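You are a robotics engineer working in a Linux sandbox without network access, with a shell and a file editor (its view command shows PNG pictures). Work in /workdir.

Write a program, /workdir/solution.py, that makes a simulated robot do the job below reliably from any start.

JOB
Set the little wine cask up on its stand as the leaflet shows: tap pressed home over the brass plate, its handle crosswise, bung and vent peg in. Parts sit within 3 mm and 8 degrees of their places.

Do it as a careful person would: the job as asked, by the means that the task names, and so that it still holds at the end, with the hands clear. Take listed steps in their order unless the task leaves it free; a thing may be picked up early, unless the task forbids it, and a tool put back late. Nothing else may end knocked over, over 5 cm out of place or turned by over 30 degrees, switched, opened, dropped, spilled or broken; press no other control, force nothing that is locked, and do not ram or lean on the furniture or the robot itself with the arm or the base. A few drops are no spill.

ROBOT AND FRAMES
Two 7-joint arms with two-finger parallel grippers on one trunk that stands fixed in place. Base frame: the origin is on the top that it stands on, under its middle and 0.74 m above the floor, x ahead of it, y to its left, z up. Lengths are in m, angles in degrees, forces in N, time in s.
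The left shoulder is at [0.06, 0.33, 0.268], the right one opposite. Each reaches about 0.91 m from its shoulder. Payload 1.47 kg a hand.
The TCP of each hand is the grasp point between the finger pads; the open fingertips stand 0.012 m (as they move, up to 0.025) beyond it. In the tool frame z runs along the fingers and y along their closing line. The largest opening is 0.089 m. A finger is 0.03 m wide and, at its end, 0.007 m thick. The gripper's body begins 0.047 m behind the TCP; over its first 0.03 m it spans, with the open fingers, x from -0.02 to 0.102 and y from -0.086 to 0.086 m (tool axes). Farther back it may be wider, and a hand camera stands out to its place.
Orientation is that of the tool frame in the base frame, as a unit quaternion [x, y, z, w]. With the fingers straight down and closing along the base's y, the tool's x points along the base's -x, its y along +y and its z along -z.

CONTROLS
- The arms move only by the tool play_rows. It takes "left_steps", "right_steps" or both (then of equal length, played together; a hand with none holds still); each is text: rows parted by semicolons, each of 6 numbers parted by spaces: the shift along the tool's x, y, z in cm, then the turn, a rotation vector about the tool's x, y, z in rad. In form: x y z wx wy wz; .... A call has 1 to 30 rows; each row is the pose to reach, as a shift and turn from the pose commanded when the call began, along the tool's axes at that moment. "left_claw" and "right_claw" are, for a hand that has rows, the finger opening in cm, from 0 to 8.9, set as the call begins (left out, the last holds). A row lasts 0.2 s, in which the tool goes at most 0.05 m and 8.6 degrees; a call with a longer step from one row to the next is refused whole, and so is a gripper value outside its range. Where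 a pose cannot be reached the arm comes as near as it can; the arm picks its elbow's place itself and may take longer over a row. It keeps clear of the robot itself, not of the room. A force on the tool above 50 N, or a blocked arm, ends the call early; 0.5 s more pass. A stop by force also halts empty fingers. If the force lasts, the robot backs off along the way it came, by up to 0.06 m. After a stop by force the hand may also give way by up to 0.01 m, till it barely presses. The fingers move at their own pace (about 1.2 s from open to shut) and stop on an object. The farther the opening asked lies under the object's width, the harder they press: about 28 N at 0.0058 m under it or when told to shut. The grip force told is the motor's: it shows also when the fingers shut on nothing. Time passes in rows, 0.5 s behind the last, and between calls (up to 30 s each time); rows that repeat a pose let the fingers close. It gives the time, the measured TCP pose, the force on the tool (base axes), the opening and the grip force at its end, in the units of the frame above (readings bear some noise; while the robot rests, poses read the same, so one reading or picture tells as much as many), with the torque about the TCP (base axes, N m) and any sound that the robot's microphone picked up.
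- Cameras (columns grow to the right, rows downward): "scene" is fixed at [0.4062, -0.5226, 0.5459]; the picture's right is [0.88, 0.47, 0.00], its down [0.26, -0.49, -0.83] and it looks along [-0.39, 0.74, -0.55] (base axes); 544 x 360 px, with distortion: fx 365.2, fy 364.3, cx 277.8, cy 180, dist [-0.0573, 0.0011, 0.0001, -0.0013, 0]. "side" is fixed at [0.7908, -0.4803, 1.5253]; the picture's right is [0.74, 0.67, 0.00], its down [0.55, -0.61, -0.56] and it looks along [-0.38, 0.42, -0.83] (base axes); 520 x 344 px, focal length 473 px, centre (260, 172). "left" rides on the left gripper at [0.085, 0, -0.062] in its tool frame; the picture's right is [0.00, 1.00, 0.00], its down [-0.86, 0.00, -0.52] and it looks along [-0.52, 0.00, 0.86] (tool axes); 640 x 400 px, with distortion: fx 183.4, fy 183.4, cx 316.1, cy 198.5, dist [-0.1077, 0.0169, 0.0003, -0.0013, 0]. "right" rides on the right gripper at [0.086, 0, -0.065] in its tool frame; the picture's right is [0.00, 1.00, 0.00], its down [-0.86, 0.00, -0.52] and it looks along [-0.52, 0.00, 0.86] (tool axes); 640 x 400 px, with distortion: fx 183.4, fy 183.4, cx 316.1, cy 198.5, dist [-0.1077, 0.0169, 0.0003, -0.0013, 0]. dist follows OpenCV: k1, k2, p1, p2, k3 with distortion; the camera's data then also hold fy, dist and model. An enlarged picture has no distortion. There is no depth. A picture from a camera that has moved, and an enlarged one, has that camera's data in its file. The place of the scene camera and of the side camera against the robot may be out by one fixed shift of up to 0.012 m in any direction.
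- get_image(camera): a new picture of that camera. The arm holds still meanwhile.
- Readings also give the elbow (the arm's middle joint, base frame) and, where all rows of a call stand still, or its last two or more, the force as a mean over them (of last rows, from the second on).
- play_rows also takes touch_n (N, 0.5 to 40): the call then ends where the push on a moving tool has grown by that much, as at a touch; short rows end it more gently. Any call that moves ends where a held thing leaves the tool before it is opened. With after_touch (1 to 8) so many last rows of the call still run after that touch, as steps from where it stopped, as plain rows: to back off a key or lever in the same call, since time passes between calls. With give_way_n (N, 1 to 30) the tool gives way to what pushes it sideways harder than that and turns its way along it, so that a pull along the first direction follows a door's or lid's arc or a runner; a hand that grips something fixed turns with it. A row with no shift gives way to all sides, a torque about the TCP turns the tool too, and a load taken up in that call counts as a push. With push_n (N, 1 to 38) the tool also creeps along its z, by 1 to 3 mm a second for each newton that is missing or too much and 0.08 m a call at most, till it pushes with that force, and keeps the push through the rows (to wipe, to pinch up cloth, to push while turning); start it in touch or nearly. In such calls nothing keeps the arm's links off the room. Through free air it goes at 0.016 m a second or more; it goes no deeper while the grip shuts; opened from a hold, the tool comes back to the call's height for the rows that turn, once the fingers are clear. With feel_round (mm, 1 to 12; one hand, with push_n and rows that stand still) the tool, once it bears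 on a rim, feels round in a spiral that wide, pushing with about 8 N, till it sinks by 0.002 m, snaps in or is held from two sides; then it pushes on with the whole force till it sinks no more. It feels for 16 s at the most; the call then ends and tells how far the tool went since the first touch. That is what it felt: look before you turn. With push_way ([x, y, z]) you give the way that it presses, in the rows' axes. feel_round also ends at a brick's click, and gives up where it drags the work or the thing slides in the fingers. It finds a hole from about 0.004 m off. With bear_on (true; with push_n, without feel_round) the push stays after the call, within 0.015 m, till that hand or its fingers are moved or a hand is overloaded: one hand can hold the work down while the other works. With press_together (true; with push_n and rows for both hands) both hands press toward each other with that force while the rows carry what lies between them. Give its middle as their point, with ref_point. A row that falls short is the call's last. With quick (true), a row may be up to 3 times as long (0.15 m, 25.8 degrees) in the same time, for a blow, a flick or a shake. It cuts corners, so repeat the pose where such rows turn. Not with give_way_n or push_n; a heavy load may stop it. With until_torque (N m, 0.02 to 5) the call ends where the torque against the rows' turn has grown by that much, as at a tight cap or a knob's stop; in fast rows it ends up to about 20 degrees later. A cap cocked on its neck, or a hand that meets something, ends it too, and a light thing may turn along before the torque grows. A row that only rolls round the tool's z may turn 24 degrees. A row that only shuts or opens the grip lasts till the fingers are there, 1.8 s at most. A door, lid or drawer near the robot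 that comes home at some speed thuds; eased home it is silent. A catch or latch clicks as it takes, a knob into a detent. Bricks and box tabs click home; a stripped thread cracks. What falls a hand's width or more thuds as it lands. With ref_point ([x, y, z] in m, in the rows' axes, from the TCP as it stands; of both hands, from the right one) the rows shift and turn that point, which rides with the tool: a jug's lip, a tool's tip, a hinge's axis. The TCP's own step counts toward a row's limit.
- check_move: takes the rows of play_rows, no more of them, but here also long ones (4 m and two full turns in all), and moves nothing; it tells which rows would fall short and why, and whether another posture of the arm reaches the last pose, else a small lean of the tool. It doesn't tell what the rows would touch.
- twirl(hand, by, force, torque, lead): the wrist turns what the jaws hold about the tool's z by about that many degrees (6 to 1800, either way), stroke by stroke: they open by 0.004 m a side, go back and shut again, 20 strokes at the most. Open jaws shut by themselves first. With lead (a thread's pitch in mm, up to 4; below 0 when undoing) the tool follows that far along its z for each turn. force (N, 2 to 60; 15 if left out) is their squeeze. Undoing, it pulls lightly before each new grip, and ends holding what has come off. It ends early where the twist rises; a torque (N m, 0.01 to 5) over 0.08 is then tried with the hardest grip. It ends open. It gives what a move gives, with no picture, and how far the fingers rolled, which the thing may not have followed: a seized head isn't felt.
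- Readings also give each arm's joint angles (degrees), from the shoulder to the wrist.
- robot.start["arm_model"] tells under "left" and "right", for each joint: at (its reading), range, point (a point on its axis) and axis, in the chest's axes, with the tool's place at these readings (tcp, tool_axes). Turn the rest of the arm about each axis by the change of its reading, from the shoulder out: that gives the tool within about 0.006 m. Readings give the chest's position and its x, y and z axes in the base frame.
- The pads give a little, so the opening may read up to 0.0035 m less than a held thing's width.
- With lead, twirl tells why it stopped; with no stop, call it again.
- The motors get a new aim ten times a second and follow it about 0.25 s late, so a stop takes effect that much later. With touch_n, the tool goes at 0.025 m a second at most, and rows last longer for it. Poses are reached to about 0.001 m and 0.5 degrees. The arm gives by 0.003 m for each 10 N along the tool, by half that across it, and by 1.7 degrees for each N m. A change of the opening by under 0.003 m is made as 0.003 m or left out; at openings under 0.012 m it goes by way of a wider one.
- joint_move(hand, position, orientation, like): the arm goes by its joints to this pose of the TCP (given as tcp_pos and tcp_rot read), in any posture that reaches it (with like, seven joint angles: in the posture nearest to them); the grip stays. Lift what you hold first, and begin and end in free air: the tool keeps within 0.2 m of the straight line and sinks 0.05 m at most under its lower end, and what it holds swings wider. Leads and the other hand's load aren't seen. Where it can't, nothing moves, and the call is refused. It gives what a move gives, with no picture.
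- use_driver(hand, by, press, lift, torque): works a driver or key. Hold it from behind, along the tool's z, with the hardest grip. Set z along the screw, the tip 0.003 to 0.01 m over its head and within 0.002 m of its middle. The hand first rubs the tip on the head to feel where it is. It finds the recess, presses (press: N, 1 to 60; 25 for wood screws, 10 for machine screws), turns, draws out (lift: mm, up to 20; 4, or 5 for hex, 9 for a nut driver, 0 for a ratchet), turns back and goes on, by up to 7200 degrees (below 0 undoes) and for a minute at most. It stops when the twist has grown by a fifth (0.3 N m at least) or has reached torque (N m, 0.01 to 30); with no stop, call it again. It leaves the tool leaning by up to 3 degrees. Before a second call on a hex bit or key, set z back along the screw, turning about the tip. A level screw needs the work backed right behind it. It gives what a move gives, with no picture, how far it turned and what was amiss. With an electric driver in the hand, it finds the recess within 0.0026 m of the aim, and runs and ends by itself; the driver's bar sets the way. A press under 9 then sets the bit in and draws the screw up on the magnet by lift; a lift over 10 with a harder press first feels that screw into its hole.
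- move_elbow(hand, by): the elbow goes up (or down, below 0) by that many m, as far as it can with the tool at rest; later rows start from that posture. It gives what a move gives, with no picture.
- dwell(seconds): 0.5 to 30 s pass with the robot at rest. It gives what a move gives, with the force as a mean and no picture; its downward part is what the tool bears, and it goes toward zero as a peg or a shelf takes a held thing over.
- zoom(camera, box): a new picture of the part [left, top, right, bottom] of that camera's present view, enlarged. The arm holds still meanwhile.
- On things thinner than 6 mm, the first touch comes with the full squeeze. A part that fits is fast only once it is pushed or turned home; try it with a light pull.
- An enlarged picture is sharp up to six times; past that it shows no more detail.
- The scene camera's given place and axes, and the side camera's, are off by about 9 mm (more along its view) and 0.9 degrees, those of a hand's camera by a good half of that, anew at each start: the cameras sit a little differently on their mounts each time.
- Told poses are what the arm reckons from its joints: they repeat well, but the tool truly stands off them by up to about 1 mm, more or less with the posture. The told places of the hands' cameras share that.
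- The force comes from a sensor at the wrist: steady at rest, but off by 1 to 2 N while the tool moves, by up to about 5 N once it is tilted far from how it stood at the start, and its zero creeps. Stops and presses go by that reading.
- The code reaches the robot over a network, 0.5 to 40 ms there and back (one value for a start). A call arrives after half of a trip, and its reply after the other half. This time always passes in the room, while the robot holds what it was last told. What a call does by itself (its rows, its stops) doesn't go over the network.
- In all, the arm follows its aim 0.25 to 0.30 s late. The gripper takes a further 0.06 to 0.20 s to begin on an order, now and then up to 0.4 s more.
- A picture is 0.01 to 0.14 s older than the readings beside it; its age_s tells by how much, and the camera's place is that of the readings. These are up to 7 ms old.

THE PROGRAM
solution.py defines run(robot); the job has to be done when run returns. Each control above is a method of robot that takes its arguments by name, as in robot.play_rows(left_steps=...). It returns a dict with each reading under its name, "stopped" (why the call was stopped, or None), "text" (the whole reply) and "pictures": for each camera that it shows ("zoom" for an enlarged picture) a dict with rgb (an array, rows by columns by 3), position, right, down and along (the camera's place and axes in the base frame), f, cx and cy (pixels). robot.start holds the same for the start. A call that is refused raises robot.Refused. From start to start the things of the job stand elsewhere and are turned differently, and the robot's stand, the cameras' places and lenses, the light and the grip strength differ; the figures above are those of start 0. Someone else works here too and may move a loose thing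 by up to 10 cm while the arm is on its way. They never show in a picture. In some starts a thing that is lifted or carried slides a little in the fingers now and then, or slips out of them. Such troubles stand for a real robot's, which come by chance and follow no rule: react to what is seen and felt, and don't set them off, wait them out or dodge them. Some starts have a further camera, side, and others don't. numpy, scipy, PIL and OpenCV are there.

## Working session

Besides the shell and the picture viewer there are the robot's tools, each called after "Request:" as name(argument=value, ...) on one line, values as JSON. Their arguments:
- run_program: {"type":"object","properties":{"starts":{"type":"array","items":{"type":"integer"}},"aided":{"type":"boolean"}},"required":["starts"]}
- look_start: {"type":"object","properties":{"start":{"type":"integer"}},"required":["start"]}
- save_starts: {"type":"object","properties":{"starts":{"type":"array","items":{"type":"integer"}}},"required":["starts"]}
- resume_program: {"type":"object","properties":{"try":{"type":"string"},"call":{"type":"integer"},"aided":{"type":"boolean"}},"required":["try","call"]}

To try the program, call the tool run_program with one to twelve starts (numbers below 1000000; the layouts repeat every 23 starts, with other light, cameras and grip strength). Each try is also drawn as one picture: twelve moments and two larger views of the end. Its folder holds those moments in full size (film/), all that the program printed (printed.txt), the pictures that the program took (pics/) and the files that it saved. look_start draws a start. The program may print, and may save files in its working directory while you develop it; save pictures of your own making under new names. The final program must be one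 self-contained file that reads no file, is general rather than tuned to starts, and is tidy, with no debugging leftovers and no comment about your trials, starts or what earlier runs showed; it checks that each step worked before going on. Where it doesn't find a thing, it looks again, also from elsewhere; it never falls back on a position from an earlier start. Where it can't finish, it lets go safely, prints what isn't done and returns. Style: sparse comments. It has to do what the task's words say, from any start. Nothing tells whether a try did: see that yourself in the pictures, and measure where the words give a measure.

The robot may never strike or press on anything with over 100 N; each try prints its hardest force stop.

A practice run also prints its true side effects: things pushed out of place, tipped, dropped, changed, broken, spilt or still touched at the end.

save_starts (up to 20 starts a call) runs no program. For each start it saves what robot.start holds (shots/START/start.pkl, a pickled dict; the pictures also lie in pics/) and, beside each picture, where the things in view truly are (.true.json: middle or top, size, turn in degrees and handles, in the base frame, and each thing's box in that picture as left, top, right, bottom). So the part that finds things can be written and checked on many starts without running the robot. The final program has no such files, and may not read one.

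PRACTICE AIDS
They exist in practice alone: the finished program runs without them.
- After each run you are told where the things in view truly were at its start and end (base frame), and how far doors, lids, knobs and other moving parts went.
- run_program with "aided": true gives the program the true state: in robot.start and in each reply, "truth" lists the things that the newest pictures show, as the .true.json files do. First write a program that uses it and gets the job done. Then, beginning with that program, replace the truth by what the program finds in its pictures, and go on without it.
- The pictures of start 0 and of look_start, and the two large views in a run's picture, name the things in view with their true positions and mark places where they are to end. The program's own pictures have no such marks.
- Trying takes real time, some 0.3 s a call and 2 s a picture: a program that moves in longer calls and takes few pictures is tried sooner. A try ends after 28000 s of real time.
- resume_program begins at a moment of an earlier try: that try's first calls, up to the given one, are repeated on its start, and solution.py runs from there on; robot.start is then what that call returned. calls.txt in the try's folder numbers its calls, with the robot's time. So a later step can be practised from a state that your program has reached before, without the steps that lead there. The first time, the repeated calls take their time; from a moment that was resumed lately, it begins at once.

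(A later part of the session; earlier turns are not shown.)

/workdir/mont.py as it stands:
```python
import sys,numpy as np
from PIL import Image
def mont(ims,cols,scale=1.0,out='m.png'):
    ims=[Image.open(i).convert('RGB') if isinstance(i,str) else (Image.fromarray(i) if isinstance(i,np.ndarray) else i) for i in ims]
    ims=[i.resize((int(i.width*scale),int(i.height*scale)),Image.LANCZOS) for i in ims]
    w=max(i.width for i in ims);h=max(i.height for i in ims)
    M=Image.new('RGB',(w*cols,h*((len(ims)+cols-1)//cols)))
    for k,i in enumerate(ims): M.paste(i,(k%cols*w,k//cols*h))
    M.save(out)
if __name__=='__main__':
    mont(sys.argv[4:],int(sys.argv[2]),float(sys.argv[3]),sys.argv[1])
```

```bash
cd /workdir && ls -la . dev runs && cat dev/p1_geo.py
```

```text
.:
total 3224
drwxr-xr-x  7 agent agent    4096 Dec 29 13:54 .
drwxr-xr-x 22 root  root     4096 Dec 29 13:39 ..
drwxr-xr-x  2 agent agent    4096 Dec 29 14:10 dev
-rw-r--r--  1 agent agent 2003468 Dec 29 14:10 m.png
-rw-r--r--  1 agent agent 1242631 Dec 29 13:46 m2.png
-rw-r--r--  1 agent agent     605 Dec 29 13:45 mont.py
drwxr-xr-x  2 agent agent    4096 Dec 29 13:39 pics
drwxr-xr-x  9 agent agent    4096 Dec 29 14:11 runs
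drwxr-xr-x 42 agent agent    4096 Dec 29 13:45 shots
-rw-r--r--  1 agent agent    5214 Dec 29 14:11 solution.py
drwxr-xr-x  3 agent agent    4096 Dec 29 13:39 start0
-rw-r--r--  1 agent agent     654 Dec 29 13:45 tr.py

dev:
total 112
drwxr-xr-x 2 agent agent  4096 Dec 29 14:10 .
drwxr-xr-x 7 agent agent  4096 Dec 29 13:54 ..
-rw-r--r-- 1 agent agent  2450 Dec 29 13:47 base0.py
-rw-r--r-- 1 agent agent  1296 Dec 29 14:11 e1.py
-rw-r--r-- 1 agent agent   662 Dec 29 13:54 g1.py
-rw-r--r-- 1 agent agent  1142 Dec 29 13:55 g2.py
-rw-r--r-- 1 agent agent   746 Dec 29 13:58 g3.py
-rw-r--r-- 1 agent agent  1449 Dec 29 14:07 g4.py
-rw-r--r-- 1 agent agent   787 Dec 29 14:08 g5.py
-rw-r--r-- 1 agent agent   480 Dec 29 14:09 g6.py
-rw-r--r-- 1 agent agent   200 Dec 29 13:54 he006.npy
-rw-r--r-- 1 agent agent   200 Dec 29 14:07 he007left.npy
-rw-r--r-- 1 agent agent   200 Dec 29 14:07 he007right.npy
-rw-r--r-- 1 agent agent  2059 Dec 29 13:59 k2.py
-rw-r--r-- 1 agent agent   791 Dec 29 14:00 k3.py
-rw-r--r-- 1 agent agent   850 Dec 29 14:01 k4.py
-rw-r--r-- 1 agent agent  1841 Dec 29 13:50 kin.py
-rw-r--r-- 1 agent agent  2471 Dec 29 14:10 lib.py
-rw-r--r-- 1 agent agent  6518 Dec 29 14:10 p1_geo.py
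-rw-r--r-- 1 agent agent  4096 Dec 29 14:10 p2_shapes.py
-rw-r--r-- 1 agent agent 10621 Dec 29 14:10 p3_vision.py
-rw-r--r-- 1 agent agent  1468 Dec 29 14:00 plan0.py
-rw-r--r-- 1 agent agent  1059 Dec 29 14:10 t1.py
-rw-r--r-- 1 agent agent  5680 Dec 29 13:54 vis0.py

runs:
total 36
drwxr-xr-x 9 agent agent 4096 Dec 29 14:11 .
drwxr-xr-x 7 agent agent 4096 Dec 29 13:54 ..
drwxr-xr-x 4 agent agent 4096 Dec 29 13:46 003_start6
drwxr-xr-x 4 agent agent 4096 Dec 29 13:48 004_start6
drwxr-xr-x 4 agent agent 4096 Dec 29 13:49 005_start6
drwxr-xr-x 4 agent agent 4096 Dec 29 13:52 006_start6
drwxr-xr-x 4 agent agent 4096 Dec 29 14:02 007_start0
drwxr-xr-x 4 agent agent 4096 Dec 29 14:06 008_start0
drwxr-xr-x 4 agent agent 4096 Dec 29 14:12 009_start4
"""Sets the table cask up on its stand, in the leaflet's order.

Parts are found by fitting their edges to the hand cameras' pictures. The right hand builds the stand, lays the cask
on it and steadies it; the left hand fits tap, handle, bung and vent peg. Poses are 4x4 matrices in the base frame.
"""
import cv2
import numpy as np
from scipy.optimize import least_squares
from scipy.spatial import ConvexHull
from scipy.spatial.transform import Rotation

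MM = 1e-3
X, Y, Z = np.eye(3)
inv, norm = np.linalg.inv, np.linalg.norm


class Trouble(Exception):
    """A step did not work."""


def shift(x=0.0, y=0.0, z=0.0):
    T = np.eye(4)
    T[:3, 3] = x, y, z
    return T


def turn(axis, degrees):
    T = np.eye(4)
    T[:3, :3] = cv2.Rodrigues(np.asarray(axis, float) * np.radians(degrees))[0]
    return T


def twist(v):
    return shift(*v[:3]) @ turn(v[3:], 180 / np.pi)


def untwist(T):
    return np.r_[T[:3, 3], Rotation.from_matrix(T[:3, :3]).as_rotvec()]


def flat(x, y, z, yaw):
    return shift(x, y, z) @ turn(Z, yaw)


def hanging(point, yaw, lean=0.0):
    """Tool pose with the fingers down, the camera toward the bearing yaw and the wrist leaning that way too."""
    return flat(*point, yaw) @ turn(X, 180) @ turn(Y, -lean)


def bearing(T):
    return np.degrees(np.arctan2(T[1, 0], T[0, 0]))


def tilt(T):
    return np.degrees(np.arccos(np.clip(T[2, 2], -1, 1)))


def wrap(degrees, period=360):
    return (degrees + period / 2) % period - period / 2


def apply(T, points):
    return np.asarray(points) @ T[:3, :3].T + T[:3, 3]


def unit(v):
    return v / np.maximum(norm(v, axis=-1, keepdims=True), 1e-12)


def apart(A, B):
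    """Distance and angle between two poses."""
    v = untwist(inv(A) @ B)
    return norm(v[:3]), np.degrees(norm(v[3:]))


def spread(x=0, y=0, z=0, roll=0, pitch=0, yaw=0):
    """Uncertainty of a pose along its own axes, given in mm and degrees."""
    return np.r_[np.array([x, y, z]) * MM, np.radians([roll, pitch, yaw])]


def across(axis):
    u = unit(np.cross(axis, Y if abs(axis[1]) < 0.9 else X))
    return u, np.cross(axis, u)


class Shape:
    """Edges, round surfaces and convex solids of a part; built in mm, kept in m."""

    def __init__(self, name, step):
        self.name, self.step = name, step
        self.points, self.ways = np.zeros((0, 3)), np.zeros((0, 3))
        self.corners, self.solids, self.cones = np.zeros((0, 3)), [], []

    def _add(self, points, ways):
        self.points = np.vstack([self.points, points * MM])
        self.ways = np.vstack([self.ways, ways])

    def _stations(self, length, least=1):
        n = max(least, round(length / self.step))
        return (np.arange(n)[:, None] + 0.5) / n

    def line(self, a, b):
        a, b = np.array(a, float), np.array(b, float)
        t = self._stations(norm(b - a), 2)
        self._add(a + (0.04 + 0.92 * t) * (b - a), np.tile(unit(b - a), (len(t), 1)))

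    def outline(self, points):
        for a, b in zip(points, points[1:] + points[:1]):
            self.line(a, b)

    def rect(self, x, y, z):
        self.outline([(x[0], y[0], z), (x[1], y[0], z), (x[1], y[1], z), (x[0], y[1], z)])

    def ring(self, centre, axis, radius):
        u, w = across(axis)
        a = 2 * np.pi * self._stations(2 * np.pi * radius, 10)
        self._add(np.array(centre) + radius * (np.cos(a) * u + np.sin(a) * w), np.cos(a) * w - np.sin(a) * u)

    def solid(self, points):
        points = np.array(points, float) * MM
        self.corners = np.vstack([self.corners, points])
        self.solids.append(np.unique(ConvexHull(points).equations.round(7), axis=0))

    def block(self, x, y, z):
        self.solid([(a, b, c) for a in x for b in y for c in z])

    def box(self, x, y, z, foot=True):
        self.block(x, y, z)
        for c in z if foot else z[1:]:
            self.rect(x, y, c)
        for a in x:
            for b in y:
                self.line((a, b, z[0]), (a, b, z[1]))

    def plate(self, profile, half, pieces):
        """A profile in x and z, drawn out along y; pieces are its convex parts."""
        for y in (-half, half):
            self.outline([(x, y, z) for x, z in profile])
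        for x, z in profile:
            self.line((x, -half, z), (x, half, z))
        for piece in pieces:
            self.solid([(x, y, z) for x, z in piece for y in (-half, half)])

    def turned(self, origin, axis, profile, rings=None):
        """A convex body of revolution from (station, radius) pairs."""
        origin = np.array(origin, float)
        u, w = across(axis)
        for k in range(len(profile)) if rings is None else rings:
            self.ring(origin + profile[k][0] * axis, axis, profile[k][1])
        for (t0, r0), (t1, r1) in zip(profile, profile[1:]):
            s = self._stations(t1 - t0)
            self.cones.append(((origin + (t0 + s * (t1 - t0)) * axis) * MM, (r0 + s * (r1 - r0)) * MM,
                               (r1 - r0) / (t1 - t0), axis))
        self.solid([origin + t * axis + r * (np.cos(a) * u + np.sin(a) * w)
                    for t, r in profile for a in np.arange(16) * np.pi / 8])

    def edges(self, eye):
        """Edge points and their directions, with the outlines of round surfaces as seen from eye."""
        points, ways = [self.points], [self.ways]
        for centres, radii, slope, axis in self.cones:
            d = eye - centres
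            height = d @ axis[:, None]
            out = d - height * axis
            cos = (radii + slope * height) / np.maximum(norm(out, axis=1, keepdims=True), 1e-9)
            ok = abs(cos[:, 0]) < 0.98
            cos, out = cos[ok], unit(out[ok])
            for side in (-1, 1):
                radial = cos * out + side * np.sqrt(1 - cos ** 2) * np.cross(axis, out)
                points.append(centres[ok] + radii[ok] * radial)
                ways.append(unit(axis + slope * radial))
        return np.vstack(points), np.vstack(ways)

    def hides(self, eye, points, margin):
        """Which points lie behind the solids, grown by margin."""
        hidden = np.zeros(len(points), bool)
        rays = points - eye
        for planes in self.solids:
            start = planes[:, :3] @ eye + planes[:, 3] - margin
            rate = rays @ planes[:, :3].T
            t = -start / np.where(abs(rate) < 1e-12, 1e-12, rate)
            enter = np.where(rate <= -1e-12, t, 0).max(1)
            leave = np.where(rate > -1e-12, t, 1).min(1)
            hidden |= np.maximum(enter, 0) < np.minimum(leave, 1)
        return hidden
```

```bash
cd /workdir && cat dev/p2_shapes.py dev/p3_vision.py dev/lib.py
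```

```text
SLOTS = (-65, 15)
CASK_RADIUS, LUG_TOP = 52.0, 75.0


def make_base():
    s = Shape("base", 5)
    s.block((-110, 110), (-60, 60), (0, 20))
    s.rect((-110, 110), (-60, 60), 20)
    s.ring((75, 0, 20.5), Z, 25.8)
    s.step = 2.5
    for x in SLOTS:
        s.rect((x - 6.35, x + 6.35), (-25.4, 25.4), 20)
    return s


def make_saddle():
    s = Shape("saddle", 2.5)
    horn = [(6.8, 49), (19.5, 52), (31, 58.7), (40.3, 68), (46, 68)]
    half = [(6.8, 29)] + horn + [(46, 15), (25, 15), (25, 0)]
    pieces = [[(-25, 0), (25, 0), (25, 29), (-25, 29)]]
    for side in (-1, 1):
        pieces += [[(side * a[0], 15), (side * a[0], a[1]), (side * b[0], b[1]), (side * (b[0] + 1e-3), 15)]
                   for a, b in zip(horn, horn[1:])]
        pieces.append([(side * 6.8, 15), (side * 6.8, 49), (side * 46, 58), (side * 46, 15)])
    s.plate(half + [(-x, z) for x, z in half[::-1]], 6, pieces)
    return s


def make_rail():
    s = Shape("rail", 3)
    half = [(58, 20), (58, 0), (46.7, 0), (46.7, 7.3), (33.3, 7.3), (33.3, 0)]
    s.plate(half + [(-x, z) for x, z in half[::-1]], 6, [[(-58, 7.3), (58, 7.3), (58, 20), (-58, 20)]])
    for x in ((-58, -46.7), (-33.3, 33.3), (46.7, 58)):
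        s.block(x, (-6, 6), (0, 20))
    return s


def make_rack():
    s = Shape("rack", 4)
    for y in ((-54.5, -42.5), (-27.5, 27.5), (42.5, 54.5)):
        s.block((-49.7, 49.7), y, (0, 15))
        s.rect((-49.7, 49.7), y, 15)
        for x in (-40, 40):
            s.ring((x, sum(y) / 2, 17), Z, 3.1)
    return s


def make_cask(g=(52, 44, 20.5, 29, 58, 69, 75, 27, 22.5, 11, 8.3, 0.3)):
    s = Shape("cask", 5)
    def radius(t):
        return g[0] - (g[0] - g[1]) * (t / 70) ** 2
    s.turned((0, 0, 0), X, [(t, radius(t)) for t in np.linspace(-70, 70, 9)], rings=[])
    for t in g[2:6]:
        for side in (-1, 1):
            s.ring((side * t, 0, 0), X, radius(t) + g[11])
    s.step = 2
    for x in ((-g[7], -g[8]), (g[8], g[7])):
        s.box(x, (-g[9], g[9]), (51.5, g[6]), foot=False)
    s.ring((0, 0, g[0] - 0.3), Z, g[10])
    return s


def make_tray():
    s = Shape("tray", 5)
    s.block((-110, 110), (-22, 22), (0, 18))
    s.rect((-110, 110), (-22, 22), 18)
    return s


def make_tap(g=(9, 11.5, -11.5, 7, 9, 31, 35, 5.2, 49, 6.3, 4.7)):
    s = Shape("tap", 1.5)
    s.turned((0, 0, 0), Z, [(g[2], g[0]), (g[1], g[0])])
    s.ring((0, 0, g[1]), Z, g[9])
    s.ring((0, 0, g[1] - 1.6), Z, g[10])
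    s.turned((0, 0, 0), -X, [(7, g[3]), (g[5], g[3])], rings=[1])
    s.turned((0, 0, 0), -X, [(g[5], g[4]), (g[6], g[4])])
    s.turned((0, 0, 0), -X, [(g[6], g[7]), (g[8] - 2, g[7]), (g[8], g[7] - 1.3)], rings=[0, 2])
    return s


def make_handle(g=(4, 15, 6, 20, 7)):
    s = Shape("handle", 1.5)
    s.box((-g[0], g[0]), (-g[1], g[1]), (g[2], g[3]))
    s.turned((0, 0, 0), Z, [(0, g[4]), (g[2], g[4])])
    return s


def make_bung(g=(12.5, 12, 4.2, 2.8)):
    s = Shape("bung", 1.5)
    s.turned((0, 0, 0), Z, [(0, g[0]), (g[1], g[0])])
    s.ring((0, 0, g[1]), Z, g[2])
    return s


def make_peg(g=(6.2, 6.5, 14, 4.5, 17)):
    s = Shape("vent peg", 1.2)
    s.turned((0, 0, 0), Z, [(0, g[0]), (g[2], g[1]), (g[4], g[3])], rings=[0, 2])
    return s


def fingertip(opening):
    """How far the fingertips stand beyond the TCP; the linkage swings them forward as they close."""
    return np.sqrt(0.055 ** 2 - (opening / 2 - 0.0089) ** 2) - 0.030


def make_gripper(opening):
    s = Shape("gripper", 5)
    w, tip = opening / 2 / MM, fingertip(opening) / MM
    for side in (-1, 1):
        s.solid([(x, side * y, z) for x in (-15.5, 15.5)
                 for y, z in ((w, tip), (w + 8, tip), (w, tip - 42), (w + 16, tip - 42))])
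        s.solid([(x, side * y, z) for x in (-19, 19)
                 for y, z in ((w + 4, tip - 40), (w + 26, tip - 36), (w + 45, tip - 62), (10, -70), (60, -70))])
    s.block((-40, 39), (-60, 60), (-200, -46))
    return s


BASE, SADDLE, RAIL, RACK, CASK, TRAY = make_base(), make_saddle(), make_rail(), make_rack(), make_cask(), make_tray()
TAP, HANDLE, BUNG, PEG = make_tap(), make_handle(), make_bung(), make_peg()


BINS = 8
CAMERA_SPREAD = spread(5, 5, 10, 0.5, 0.5, 0.5)


def edge_maps(image):
    """For each edge direction, a map from 0 to 1 of how clearly a sharp edge runs through each pixel."""
    gx = cv2.Sobel(image, cv2.CV_32F, 1, 0, ksize=1)
    gy = cv2.Sobel(image, cv2.CV_32F, 0, 1, ksize=1)
    maps = []
    for a in np.arange(BINS) * np.pi / BINS:
        c, s = np.cos(a), np.sin(a)
        along, beside = np.zeros((2, 9, 9), np.float32)
        for t in range(-3, 4):
            along[round(4 + t * c), round(4 - t * s)] += 1 / 7
        for t in (-4, 4):
            beside[round(4 + t * s), round(4 + t * c)] = 0.4
        g = cv2.filter2D(cv2.addWeighted(gx, c, gy, s, 0), -1, along)
        g = np.sqrt(cv2.transform(g * g, np.ones((1, 3), np.float32)))
        maps.append(np.maximum(0, g - cv2.filter2D(g, -1, beside)))
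    maps = np.array(maps)
    maps *= maps >= 0.75 * maps.max(0)
    return maps / (maps + 5.0)


def edge_bin(normals):
    return np.round(np.arctan2(normals[:, 1], normals[:, 0]) * BINS / np.pi).astype(int) % BINS


class View:
    """A picture with its camera; mount is the correction of the camera's told pose."""

    def __init__(self, picture, mount, tool=None, opening=0.0):
        self.image = cv2.GaussianBlur(np.asarray(picture["rgb"], np.float32), (0, 0), 0.8)
        self.size = np.array(self.image.shape[1::-1])
        self.focal = np.array([picture["f"], picture.get("fy", picture["f"])])
        self.centre = np.array([picture["cx"], picture["cy"]]) - 0.5
        self.dist = np.array(picture.get("dist", np.zeros(5)), float)
        self.told = shift(*picture["position"])
        self.told[:3, :3] = Rotation.from_matrix(np.array([picture[k] for k in ("right", "down", "along")]).T).as_matrix()
        self.mount, self.tool = mount, tool
        self.hand = [] if tool is None else [(make_gripper(opening), tool)]
        self._maps = None

    @property
    def pose(self):
        return self.told @ self.mount

    @property
    def maps(self):
        if self._maps is None:
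            self._maps = edge_maps(self.image)
        return self._maps

    def pixels(self, C):
        """Pixels of points given in the camera's frame; far off the picture where it can't see them."""
        xy = C[..., :2] / np.maximum(C[..., 2:], 1e-3)
        x, y = xy[..., 0], xy[..., 1]
        r = np.minimum(x * x + y * y, 7.0)
        k1, k2, p1, p2 = self.dist[:4]
        bent = xy * (1 + k1 * r + k2 * r * r)[..., None]
        bent += np.stack([2 * p1 * x * y + p2 * (r + 2 * x * x), p1 * (r + 2 * y * y) + 2 * p2 * x * y], -1)
        return np.where(C[..., 2:] > 0.01, np.clip(bent * self.focal + self.centre, -9999, 9999), -9999)

    def project(self, points):
        return self.pixels(apply(inv(self.pose), points))

    def inside(self, uv):
        return ((uv > 5) & (uv < self.size - 6)).all(-1)

    def sample(self, uv):
        uv = uv.astype(np.float32)
        return cv2.remap(self.image, uv[..., 0], uv[..., 1], cv2.INTER_LINEAR, borderMode=cv2.BORDER_REPLICATE)

    def sees(self, points, others=()):
        ok = self.inside(self.project(points))
        for shape, T in list(others) + self.hand:
            back = inv(T)
            ok[ok] = ~shape.hides(apply(back, self.pose[:3, 3]), apply(back, points[ok]), 0.3 * MM)
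        return ok

    def trace(self, shape, T, others=()):
        """The visible edge points of a part: pixels, edge normals, and pixel motion for twists of part and camera."""
        eye = apply(inv(T), self.pose[:3, 3])
        P, D = shape.edges(eye)
        ok = self.sees(apply(T, P), others)
        ok[ok] = ~shape.hides(eye, P[ok], -0.15 * MM)
        ok &= norm(np.cross(unit(P - eye), D), axis=1) > 0.2
        M = inv(self.pose) @ T
        P, D, R = P[ok], D[ok], M[:3, :3]
        C = apply(M, P)
        uv = self.pixels(C)
        rate = np.stack([(self.pixels(C + 1e-6 * e) - uv) / 1e-6 for e in (X, Y, Z)], -1)
        tangent = unit(np.einsum("nij,nj->ni", rate, D @ R.T))
        part = np.concatenate([rate @ R, np.cross(P[:, None], rate @ R)], 2)
        camera = -np.concatenate([rate, np.cross(C[:, None], rate)], 2)
        return uv, tangent[:, ::-1] * (-1, 1), part, camera

    def nearest_edges(self, uv, normals, reach):
        """Offset along each normal to the likeliest edge within about reach pixels, and its strength from 0 to 1."""
        steps = np.arange(-reach - 5, reach + 5.1, 0.5)
        lines = uv[:, None] + steps[:, None] * normals[:, None]
        tangents = (normals[:, ::-1] * (-1, 1))[:, None]
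        profile = np.mean([self.sample(lines + t * tangents) for t in (-3, -1.5, 0, 1.5, 3)], 0)
        slope = norm(profile[:, 4:] - profile[:, :-4], axis=2)
        sharp = np.maximum(0, slope[:, 7:-7] - 0.8 * np.minimum(slope[:, :-14], slope[:, 14:]))
        slope, steps = slope[:, 6:-6], steps[9:-9]
        peak = (slope[:, 1:-1] >= slope[:, :-2]) & (slope[:, 1:-1] >= slope[:, 2:])
        strength = peak * sharp / (sharp + 5.0)
        i, k = np.arange(len(uv)), (strength * np.exp(-0.5 * (steps / reach) ** 2)).argmax(1)
        a, b, c = slope[i, k], slope[i, k + 1], slope[i, k + 2]
        return steps[k] + 0.25 * np.clip((a - c) / np.minimum(a - 2 * b + c, -1e-6), -1, 1), strength[i, k]


def scan(views, shape, T, sigma, others):
    """The best match on a grid over the pose's three least certain freedoms."""
    traces = [(view, *view.trace(shape, T, others)[:3]) for view in views]
    traces = [t for t in traces if len(t[1])]
    if not traces:
        return T
    motion = np.sqrt(np.mean(np.concatenate([t[3] for t in traces]) ** 2, (0, 1)) * 2) * sigma
    free = [k for k in np.argsort(-motion)[:3] if motion[k] > 0.8]
    if not free:
        return T
    step = max(1.5, (np.prod(5 * motion[free]) / 12000) ** (1 / len(free)))
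    axes = [np.arange(-n, n + 1) * step / m for m in motion[free] for n in [int(2.5 * m / step + 0.5)]]
    grid = np.stack(np.meshgrid(*axes), -1).reshape(-1, len(free))
    score, count = np.zeros(len(grid)), 0
    for view, uv, normals, rate in traces:
        some = slice(None, None, 1 + len(uv) // 350)
        width = 2 * int(step / 2 + 0.3) + 1
        maps = np.array([cv2.blur(cv2.dilate(m, np.ones((width, width))), (3, 3)) for m in view.maps])
        moved = uv[some] + np.tensordot(grid * sigma[free], rate[some][:, :, free], (1, 2))
        at = np.clip(moved + 0.5, 0, view.size - 1).astype(np.int32)
        score += maps[edge_bin(normals[some]), at[..., 1], at[..., 0]].sum(1)
        count += at.shape[1]
    v = np.zeros(6)
    v[free] = grid[np.argmax(score / count - 0.004 * (grid ** 2).sum(1))] * sigma[free]
    return T @ twist(v)


def refine(views, shape, T, prior, sigma, others, reaches, calibrate=False):
    """Robust least squares on edge offsets; with calibrate, the views' shared camera mount is fitted as well."""
    scale = np.r_[sigma, CAMERA_SPREAD * calibrate]
    mount = views[0].mount
    for reach in reaches:
        rows = []
        for view in views:
            uv, normals, part, camera = view.trace(shape, T, others)
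            if len(uv):
                rate = np.einsum("ni,nij->nj", normals, np.concatenate([part, camera], 2))
                rows.append(np.column_stack([*view.nearest_edges(uv, normals, reach), rate * scale]))
        if not rows:
            break
        rows = np.vstack(rows)
        offset, strength, J = rows[:, 0], rows[:, 1], rows[:, 2:]
        sofar = np.divide(np.r_[untwist(inv(prior) @ T), untwist(mount)], scale, out=np.zeros(12), where=scale > 0)
        v = np.zeros(12)
        for width in (1.0, 0.6, 0.4, 0.4):
            w = 0.5 * strength ** 2 / (1 + ((offset - J @ v) / (width * reach)) ** 2) ** 2
            v = np.linalg.solve(J.T @ (J * w[:, None]) + np.eye(12), J.T @ (w * offset) - sofar)
        T = T @ twist((v * scale)[:6])
        mount[:] = mount @ twist((v * scale)[6:])
    return T


def match(views, shape, T, others=()):
    """From 0 to 1: how well the part's visible edges lie on edges in the pictures."""
    hits = [np.zeros(0)]
    for view in views:
        uv, normals = view.trace(shape, T, others)[:2]
        if len(uv):
            offset, strength = view.nearest_edges(uv, normals, 2)
            hits.append(np.minimum(1, strength / 0.6) * np.exp(-0.5 * (offset / 1.2) ** 2))
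    hits = np.concatenate(hits)
    return hits.sum() / max(len(hits), 30)


def fit(views, shape, T, sigma, others=()):
    """Pose of a part near T, and its match."""
    found = refine(views, shape, scan(views, shape, T, sigma, others), T, sigma, others, (5, 4, 3, 2, 2))
    return found, match(views, shape, found, others)


def candidates(view, shape, rest, centre, radius, period, count=4):
    """Likely poses of a part that stands on the bench as rest tells, from plan views at its edges' heights."""
    cell = 1.25 * MM
    P, D = shape.edges(apply(inv(rest), Z))
    ok = ~shape.hides(apply(inv(rest), Z), P, -0.15 * MM)
    P, D = apply(rest, P[ok]), D[ok] @ rest[:3, :3].T
    ok = abs(D[:, 2]) < 0.6
    some = slice(None, None, 1 + ok.sum() // 160)
    P, D = P[ok][some], D[ok][some]
    heights, level = np.unique(np.round((P[:, 2] - P[:, 2].max()) / 0.006) * 0.006 + P[:, 2].max(), return_inverse=True)
    margin, half = int(norm(P[:, :2], axis=1).max() / cell) + 2, int(radius / cell)
    ticks = np.arange(-half - margin, half + margin + 1) * cell
    xy = np.stack(np.meshgrid(centre[0] + ticks, centre[1] + ticks), -1)
    maps = []
    for z in heights:
        uv = view.project(np.dstack([xy, np.full(xy.shape[:2], z)]))
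        found = edge_maps(view.sample(uv)) * view.inside(uv)
        near = np.array([cv2.blur(cv2.dilate(m, np.ones((3, 3))), (3, 3)) for m in found])
        maps.append(near - 0.7 * np.array([cv2.blur(m, (15, 15)) for m in near]))
    best = np.full((half + 1, half + 1), -9.0)
    yaws = np.zeros_like(best)
    for yaw in np.arange(0, period, min(15, 250 / margin)):
        R = turn(Z, yaw)[:2, :2]
        score = np.zeros_like(best, np.float32)
        cells = np.round(P[:, :2] @ R.T / cell).astype(int) + margin
        for (i, j), k, b in zip(cells, level, edge_bin((D[:, :2] @ R.T)[:, ::-1] * (-1, 1))):
            score += maps[k][b, j:j + 2 * half + 1:2, i:i + 2 * half + 1:2]
        yaws[score > best] = yaw
        best = np.maximum(best, score)
    poses = []
    for _ in range(count):
        j, i = np.unravel_index(best.argmax(), best.shape)
        poses.append(flat(centre[0] + (2 * i - half) * cell, centre[1] + (2 * j - half) * cell, 0, yaws[j, i]) @ rest)
        best[max(0, j - 4):j + 5, max(0, i - 4):i + 5] = -9
    return poses
import sys,json,glob,os,time
sys.path.insert(0,'/workdir')
from mont import mont
for _f in ('p1_geo','p2_shapes','p3_vision'): exec(compile(open(f'/workdir/dev/{_f}.py').read(),_f,'exec'))
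np.set_printoptions(precision=4,suppress=True,linewidth=150)
def load(f):
    d=json.load(open(f[:-4]+'.json')); d['rgb']=cv2.imread(f)[:,:,::-1].copy(); return d
CAM={'left':(0.085,-0.062),'right':(0.086,-0.065)}
def vw(f,mount,opening=None,hand='right'):
    v=View(load(f),mount); v.rgb=load(f)['rgb']
    if opening is not None:
        C=shift(CAM[hand][0],0,CAM[hand][1]); C[:3,:3]=np.array([[0,1,0],[-.857,0,-.515],[-.515,0,.857]]).T
        v.tool=v.told@inv(C); v.hand=[(make_gripper(opening),v.tool)]
    return v
def draw(v,items,others=(),sc=1):
    im=cv2.resize(v.rgb,None,fx=sc,fy=sc,interpolation=cv2.INTER_CUBIC)
    for s,T in items:
        uv,n=v.trace(s,T,others)[:2]
        if not len(uv): continue
        o,st=v.nearest_edges(uv,n,2)
        for u,a,b in zip(uv,o,st):
            cv2.circle(im,tuple(int(round(((c+0.5)*sc-0.5)*16)) for c in u),16,(0,255,0) if abs(a)<1.2 and b>.3 else (255,0,255),-1,cv2.LINE_AA,4)
    return im
def fmt(T): return '(%.1f %.1f %.1f | yaw %.2f tilt %.2f)'%(*(T[:3,3]*1000),bearing(T),tilt(T))
def fitdims(make,g0,views,T,sigma,others=(),gs=1.0,reaches=(8,6,4,3,2,2,2)):
    g=np.array(g0,float); g0=g.copy(); T0=T
    for reach in reaches:
        s=make(g); rows=[]
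        alts=[make(g+np.eye(len(g))[k]*1e-3) for k in range(len(g))]
        for v in views:
            eye=apply(inv(T),v.pose[:3,3]); P,D=s.edges(eye)
            uv,n,part,cam=v.trace(s,T,others)
            if not len(uv): continue
            alluv=v.project(apply(T,P)); idx=[np.argmin(norm(alluv-u,axis=1)) for u in uv]
            Jg=[]
            for a in alts:
                Q=a.edges(eye)[0]
                Jg.append(((v.project(apply(T,Q[idx]))-uv)*n).sum(1)/1e-3*gs if len(Q)==len(P) else np.zeros(len(uv)))
            rows.append(np.column_stack([*v.nearest_edges(uv,n,reach),np.einsum('ni,nij->nj',n,part)*sigma,np.array(Jg).T]))
        rows=np.vstack(rows); o,st,J=rows[:,0],rows[:,1],rows[:,2:]; x=np.zeros(J.shape[1])
        so=np.r_[np.divide(untwist(inv(T0)@T),sigma,out=np.zeros(6),where=sigma>0),(g-g0)/gs]
        for wd in (1,.6,.4,.4):
            w=st**2/(1+((o-J@x)/(wd*reach))**2)**2
            x=np.linalg.solve(J.T@(J*w[:,None])+np.eye(len(x)),J.T@(w*o)-so)
        T=T@twist(x[:6]*sigma); g=g+x[6:]*gs
    return g,T
```

```bash
cd /workdir && cat dev/base0.py dev/plan0.py dev/e1.py dev/t1.py
```

```text
import numpy as np, cv2, time
from scipy.spatial.transform import Rotation as Rot
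np.set_printoptions(precision=4,suppress=True,linewidth=150)
def down(yaw, lean=0.0, roll=0.0):
    """fingers down; yaw = bearing of tool x (camera side)"""
    return (Rot.from_euler('z',yaw,degrees=True)*Rot.from_euler('x',180,degrees=True)*Rot.from_euler('y',lean,degrees=True)*Rot.from_euler('x',roll,degrees=True)).as_matrix()
class Bot:
    def __init__(s,robot):
        s.r=robot; s.last=robot.start
    def pose(s,h):
        return np.array(s.last[h+'_tcp_pos'],float),Rot.from_quat(s.last[h+'_tcp_rot']).as_matrix()
    def rows(s,h,p,R=None,step=0.04,ang=8.0,hold=1):
        p0,R0=s.pose(h)
        if R is None: R=R0
        d=R0.T@(np.array(p)-p0); w=Rot.from_matrix(R0.T@R).as_rotvec()
        n=max(1,int(np.ceil(max(np.linalg.norm(d)/step,np.degrees(np.linalg.norm(w))/ang))))
        return [np.r_[d*100*k/n,w*k/n] for k in list(range(1,n+1))+[n]*hold]
    def txt(s,rows): return ';'.join(' '.join('%.4f'%v for v in r) for r in rows)
    def move(s,h,p,R=None,claw=None,step=0.04,ang=8.0,hold=1,**kw):
        while True:
            rows=s.rows(h,p,R,step,ang,hold)
            a={h+'_steps':s.txt(rows[:30]),**kw}
            if claw is not None: a[h+'_claw']=claw*100
            s.last=s.r.play_rows(**a)
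            if len(rows)<=30+hold or s.last['stopped']: return s.last
    def check(s,h,p,R=None):
        rows=s.rows(h,p,R,10,360,0)
        return s.r.check_move(**{h+'_steps':s.txt(rows)})['text']
    def jm(s,h,p,R,like=None):
        kw={} if like is None else {'like':[float(v) for v in like]}
        s.last=s.r.joint_move(hand=h,position=[float(v) for v in p],orientation=[float(v) for v in Rot.from_matrix(R).as_quat()],**kw)
        return s.last
    def show(s,h,tag=''):
        l=s.last; print(tag,h,l['time'],l[h+'_tcp_pos'],l[h+'_tcp_rot'],'F',l[h+'_ft_force'],'op',l[h+'_opening'],l[h+'_grip_force'],'q',l[h+'_joint angles'],l['stopped'])
    def img(s,c): return s.r.get_image(camera=c)['pictures'][c]
    def zoom_at(s,c,p,X,half):
        d=np.array(X)-np.array(p['position']); z=d@p['along']
        x,y=d@p['right']/z,d@p['down']/z
        k=p.get('dist',[0,0]); r2=x*x+y*y; g=1+k[0]*r2+k[1]*r2*r2
        u,v=p['cx']+p['f']*x*g,p['cy']+p['f']*y*g
        H,W=p['rgb'].shape[:2]; hw=half*p['f']/z; hh=hw*H/W
        return s.r.zoom(camera=c,box=[max(0,u-hw),max(0,v-hh),min(W,u+hw),min(H,v+hh)])['pictures']['zoom']
from scipy.optimize import least_squares
def rodr(a,t):
    K=np.array([[0,-a[2],a[1]],[a[2],0,-a[0]],[-a[1],a[0],0]])
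    return np.eye(3)+np.sin(t)*K+(1-np.cos(t))*K@K
class Chain:
    def __init__(s,m,chest):
        s.at=np.array(m['at']);s.rng=np.array(m['range']);s.pt=np.array(m['point'])+chest
        s.ax=np.array(m['axis']);s.ax/=np.linalg.norm(s.ax,axis=1)[:,None]
        s.tcp=np.array(m['tcp'])+chest; s.R=Rot.from_matrix(np.array(m['tool_axes']).T).as_matrix()
    def fk(s,q):
        R=np.eye(3);t=np.zeros(3);P=[];A=[]
        for i in range(7):
            p=R@s.pt[i]+t;a=R@s.ax[i];P.append(p);A.append(a)
            M=rodr(a,np.radians(q[i]-s.at[i]));R=M@R;t=M@(t-p)+p
        return R@s.tcp+t,R@s.R,np.array(P),np.array(A)
    def solve(s,p,R,ref,w=(0.2,0.3,1,0.2,0.5,0.2,0.02),seed=None):
        ref=np.array(ref,float);w=np.array(w)
        def res(q):
            x,Rx,P,A=s.fk(q)
            f0=P[4]-A[4]*np.sign(A[4]@(P[4]-P[3]))*0.3425
            pts=np.vstack([f0+np.linspace(0,1,7)[:,None]*(P[4]-f0),P[3],P[2]])
            pole=np.maximum(0,0.13-np.hypot(pts[:,0],pts[:,1]))
            lim=np.maximum(0,14-np.minimum(q-s.rng[:,0],s.rng[:,1]-q))
            return np.r_[(x-p)*3000,Rot.from_matrix(R@Rx.T).as_rotvec()*1000,(q-ref)*w*0.02,pole*60,lim*0.2]
        r=least_squares(res,np.clip(ref if seed is None else seed,s.rng[:,0]+1,s.rng[:,1]-1),bounds=s.rng.T,x_scale=30,max_nfev=150)
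        return r.x,np.linalg.norm(r.fun[:6])
def run(robot):
    b=Bot(robot)
    b.move('right',[0.29,0.0,0.06],down(0),claw=0.0,hold=3)
    def cam(): return np.array(b.last['right_tcp_pos'])*1000
    p0=cam(); tot=np.zeros(3)
    def step(d,n=1,hold=1,**kw):
        nonlocal tot
        d=np.array(d,float); R=down(0)
        rows=[np.r_[R.T@d/10*k/n,0,0,0] for k in list(range(1,n+1))+[n]*hold]
        t=b.last['time']; b.last=robot.play_rows(right_steps=b.txt(rows),**kw); tot=tot+d
        print(d,n,hold,kw,'err',(cam()-p0-tot).round(1),b.last['right_tcp_rot'],b.last['right_ft_force'],round(b.last['time']-t,1),b.last['stopped'])
    for k in range(3): step([0,0,0])
    for k in range(5): step([.3,0,0])
    for k in range(4): step([0,-.5,0])
    for k in range(3): step([0,0,-2])
    for k in range(4): step([0,0,10*(-1)**k],2)
    for k in range(3): step([0,0,0],1,4)
    step([0,0,-50],20,0,touch_n=3); print(b.last['text'][-700:])
    p0=cam(); tot=np.zeros(3)
    step([0,0,0]); step([0,0,-1]); step([0,0,-1]); step([0,0,-2]); step([0,0,10])
    step([0,0,-12],24,0,touch_n=2); print(b.last['text'][-300:])
    step([0,0,0],1,5,push_n=8); print(b.last['text'][-300:])
    p0=cam(); tot=np.zeros(3)
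    step([0,0,0]);step([0,0,10])
    step([0,0,0],1,10,push_n=8,feel_round=2); print(b.last['text'][-400:])
    step([0,0,30])
from lib import *
m6=twist(np.load('he006.npy')[:6]); d='/workdir/runs/006_start6/pics/'
vs=[vw(d+f+'_zoom.png',m6,.0888) for f in ('058','059','065','066')]
g,T=fitdims(make_cask,make_cask.__defaults__[0],vs,flat(.06,.15,.058,90),spread(2,2,.3,2,1,1)); print('cask',g.round(2),fmt(T),match(vs,make_cask(g),T))
ims=[draw(v,[(make_cask(g),T)]) for v in (vs[0],vs[2])]
mL=twist(np.load('he007left.npy')[:6]); d='/workdir/runs/007_start0/pics/'
for mk,fs,T,sg in ((make_tap,('030','042','051'),flat(.175,.365,.0305,90)@turn(Y,2),spread(1,1,.5,1,1,1)),(make_handle,('043','051','056'),flat(.175,.42,.018,90),spread(1,1,.1,1,1,1)),(make_bung,('046','052','055','056','060'),flat(.175,.475,.018,90),spread(1,1,.1,.1,.1,0)),(make_peg,('047','055','059'),flat(.175,.525,.018,90),spread(1,1,.1,1,1,0))):
    vs=[vw(d+f+'_zoom.png',mL) for f in fs]
    g,T=fitdims(mk,np.array(mk.__defaults__[0])+0.013,vs,T,sg); print(mk,g.round(2),fmt(T),match(vs,mk(g),T))
    ims+=[draw(v,[(mk(g),T)]) for v in vs[:2]][:2 if len(ims)<7 else 1]
mont(ims[:9],3,0.85,'/workdir/m.png')
```

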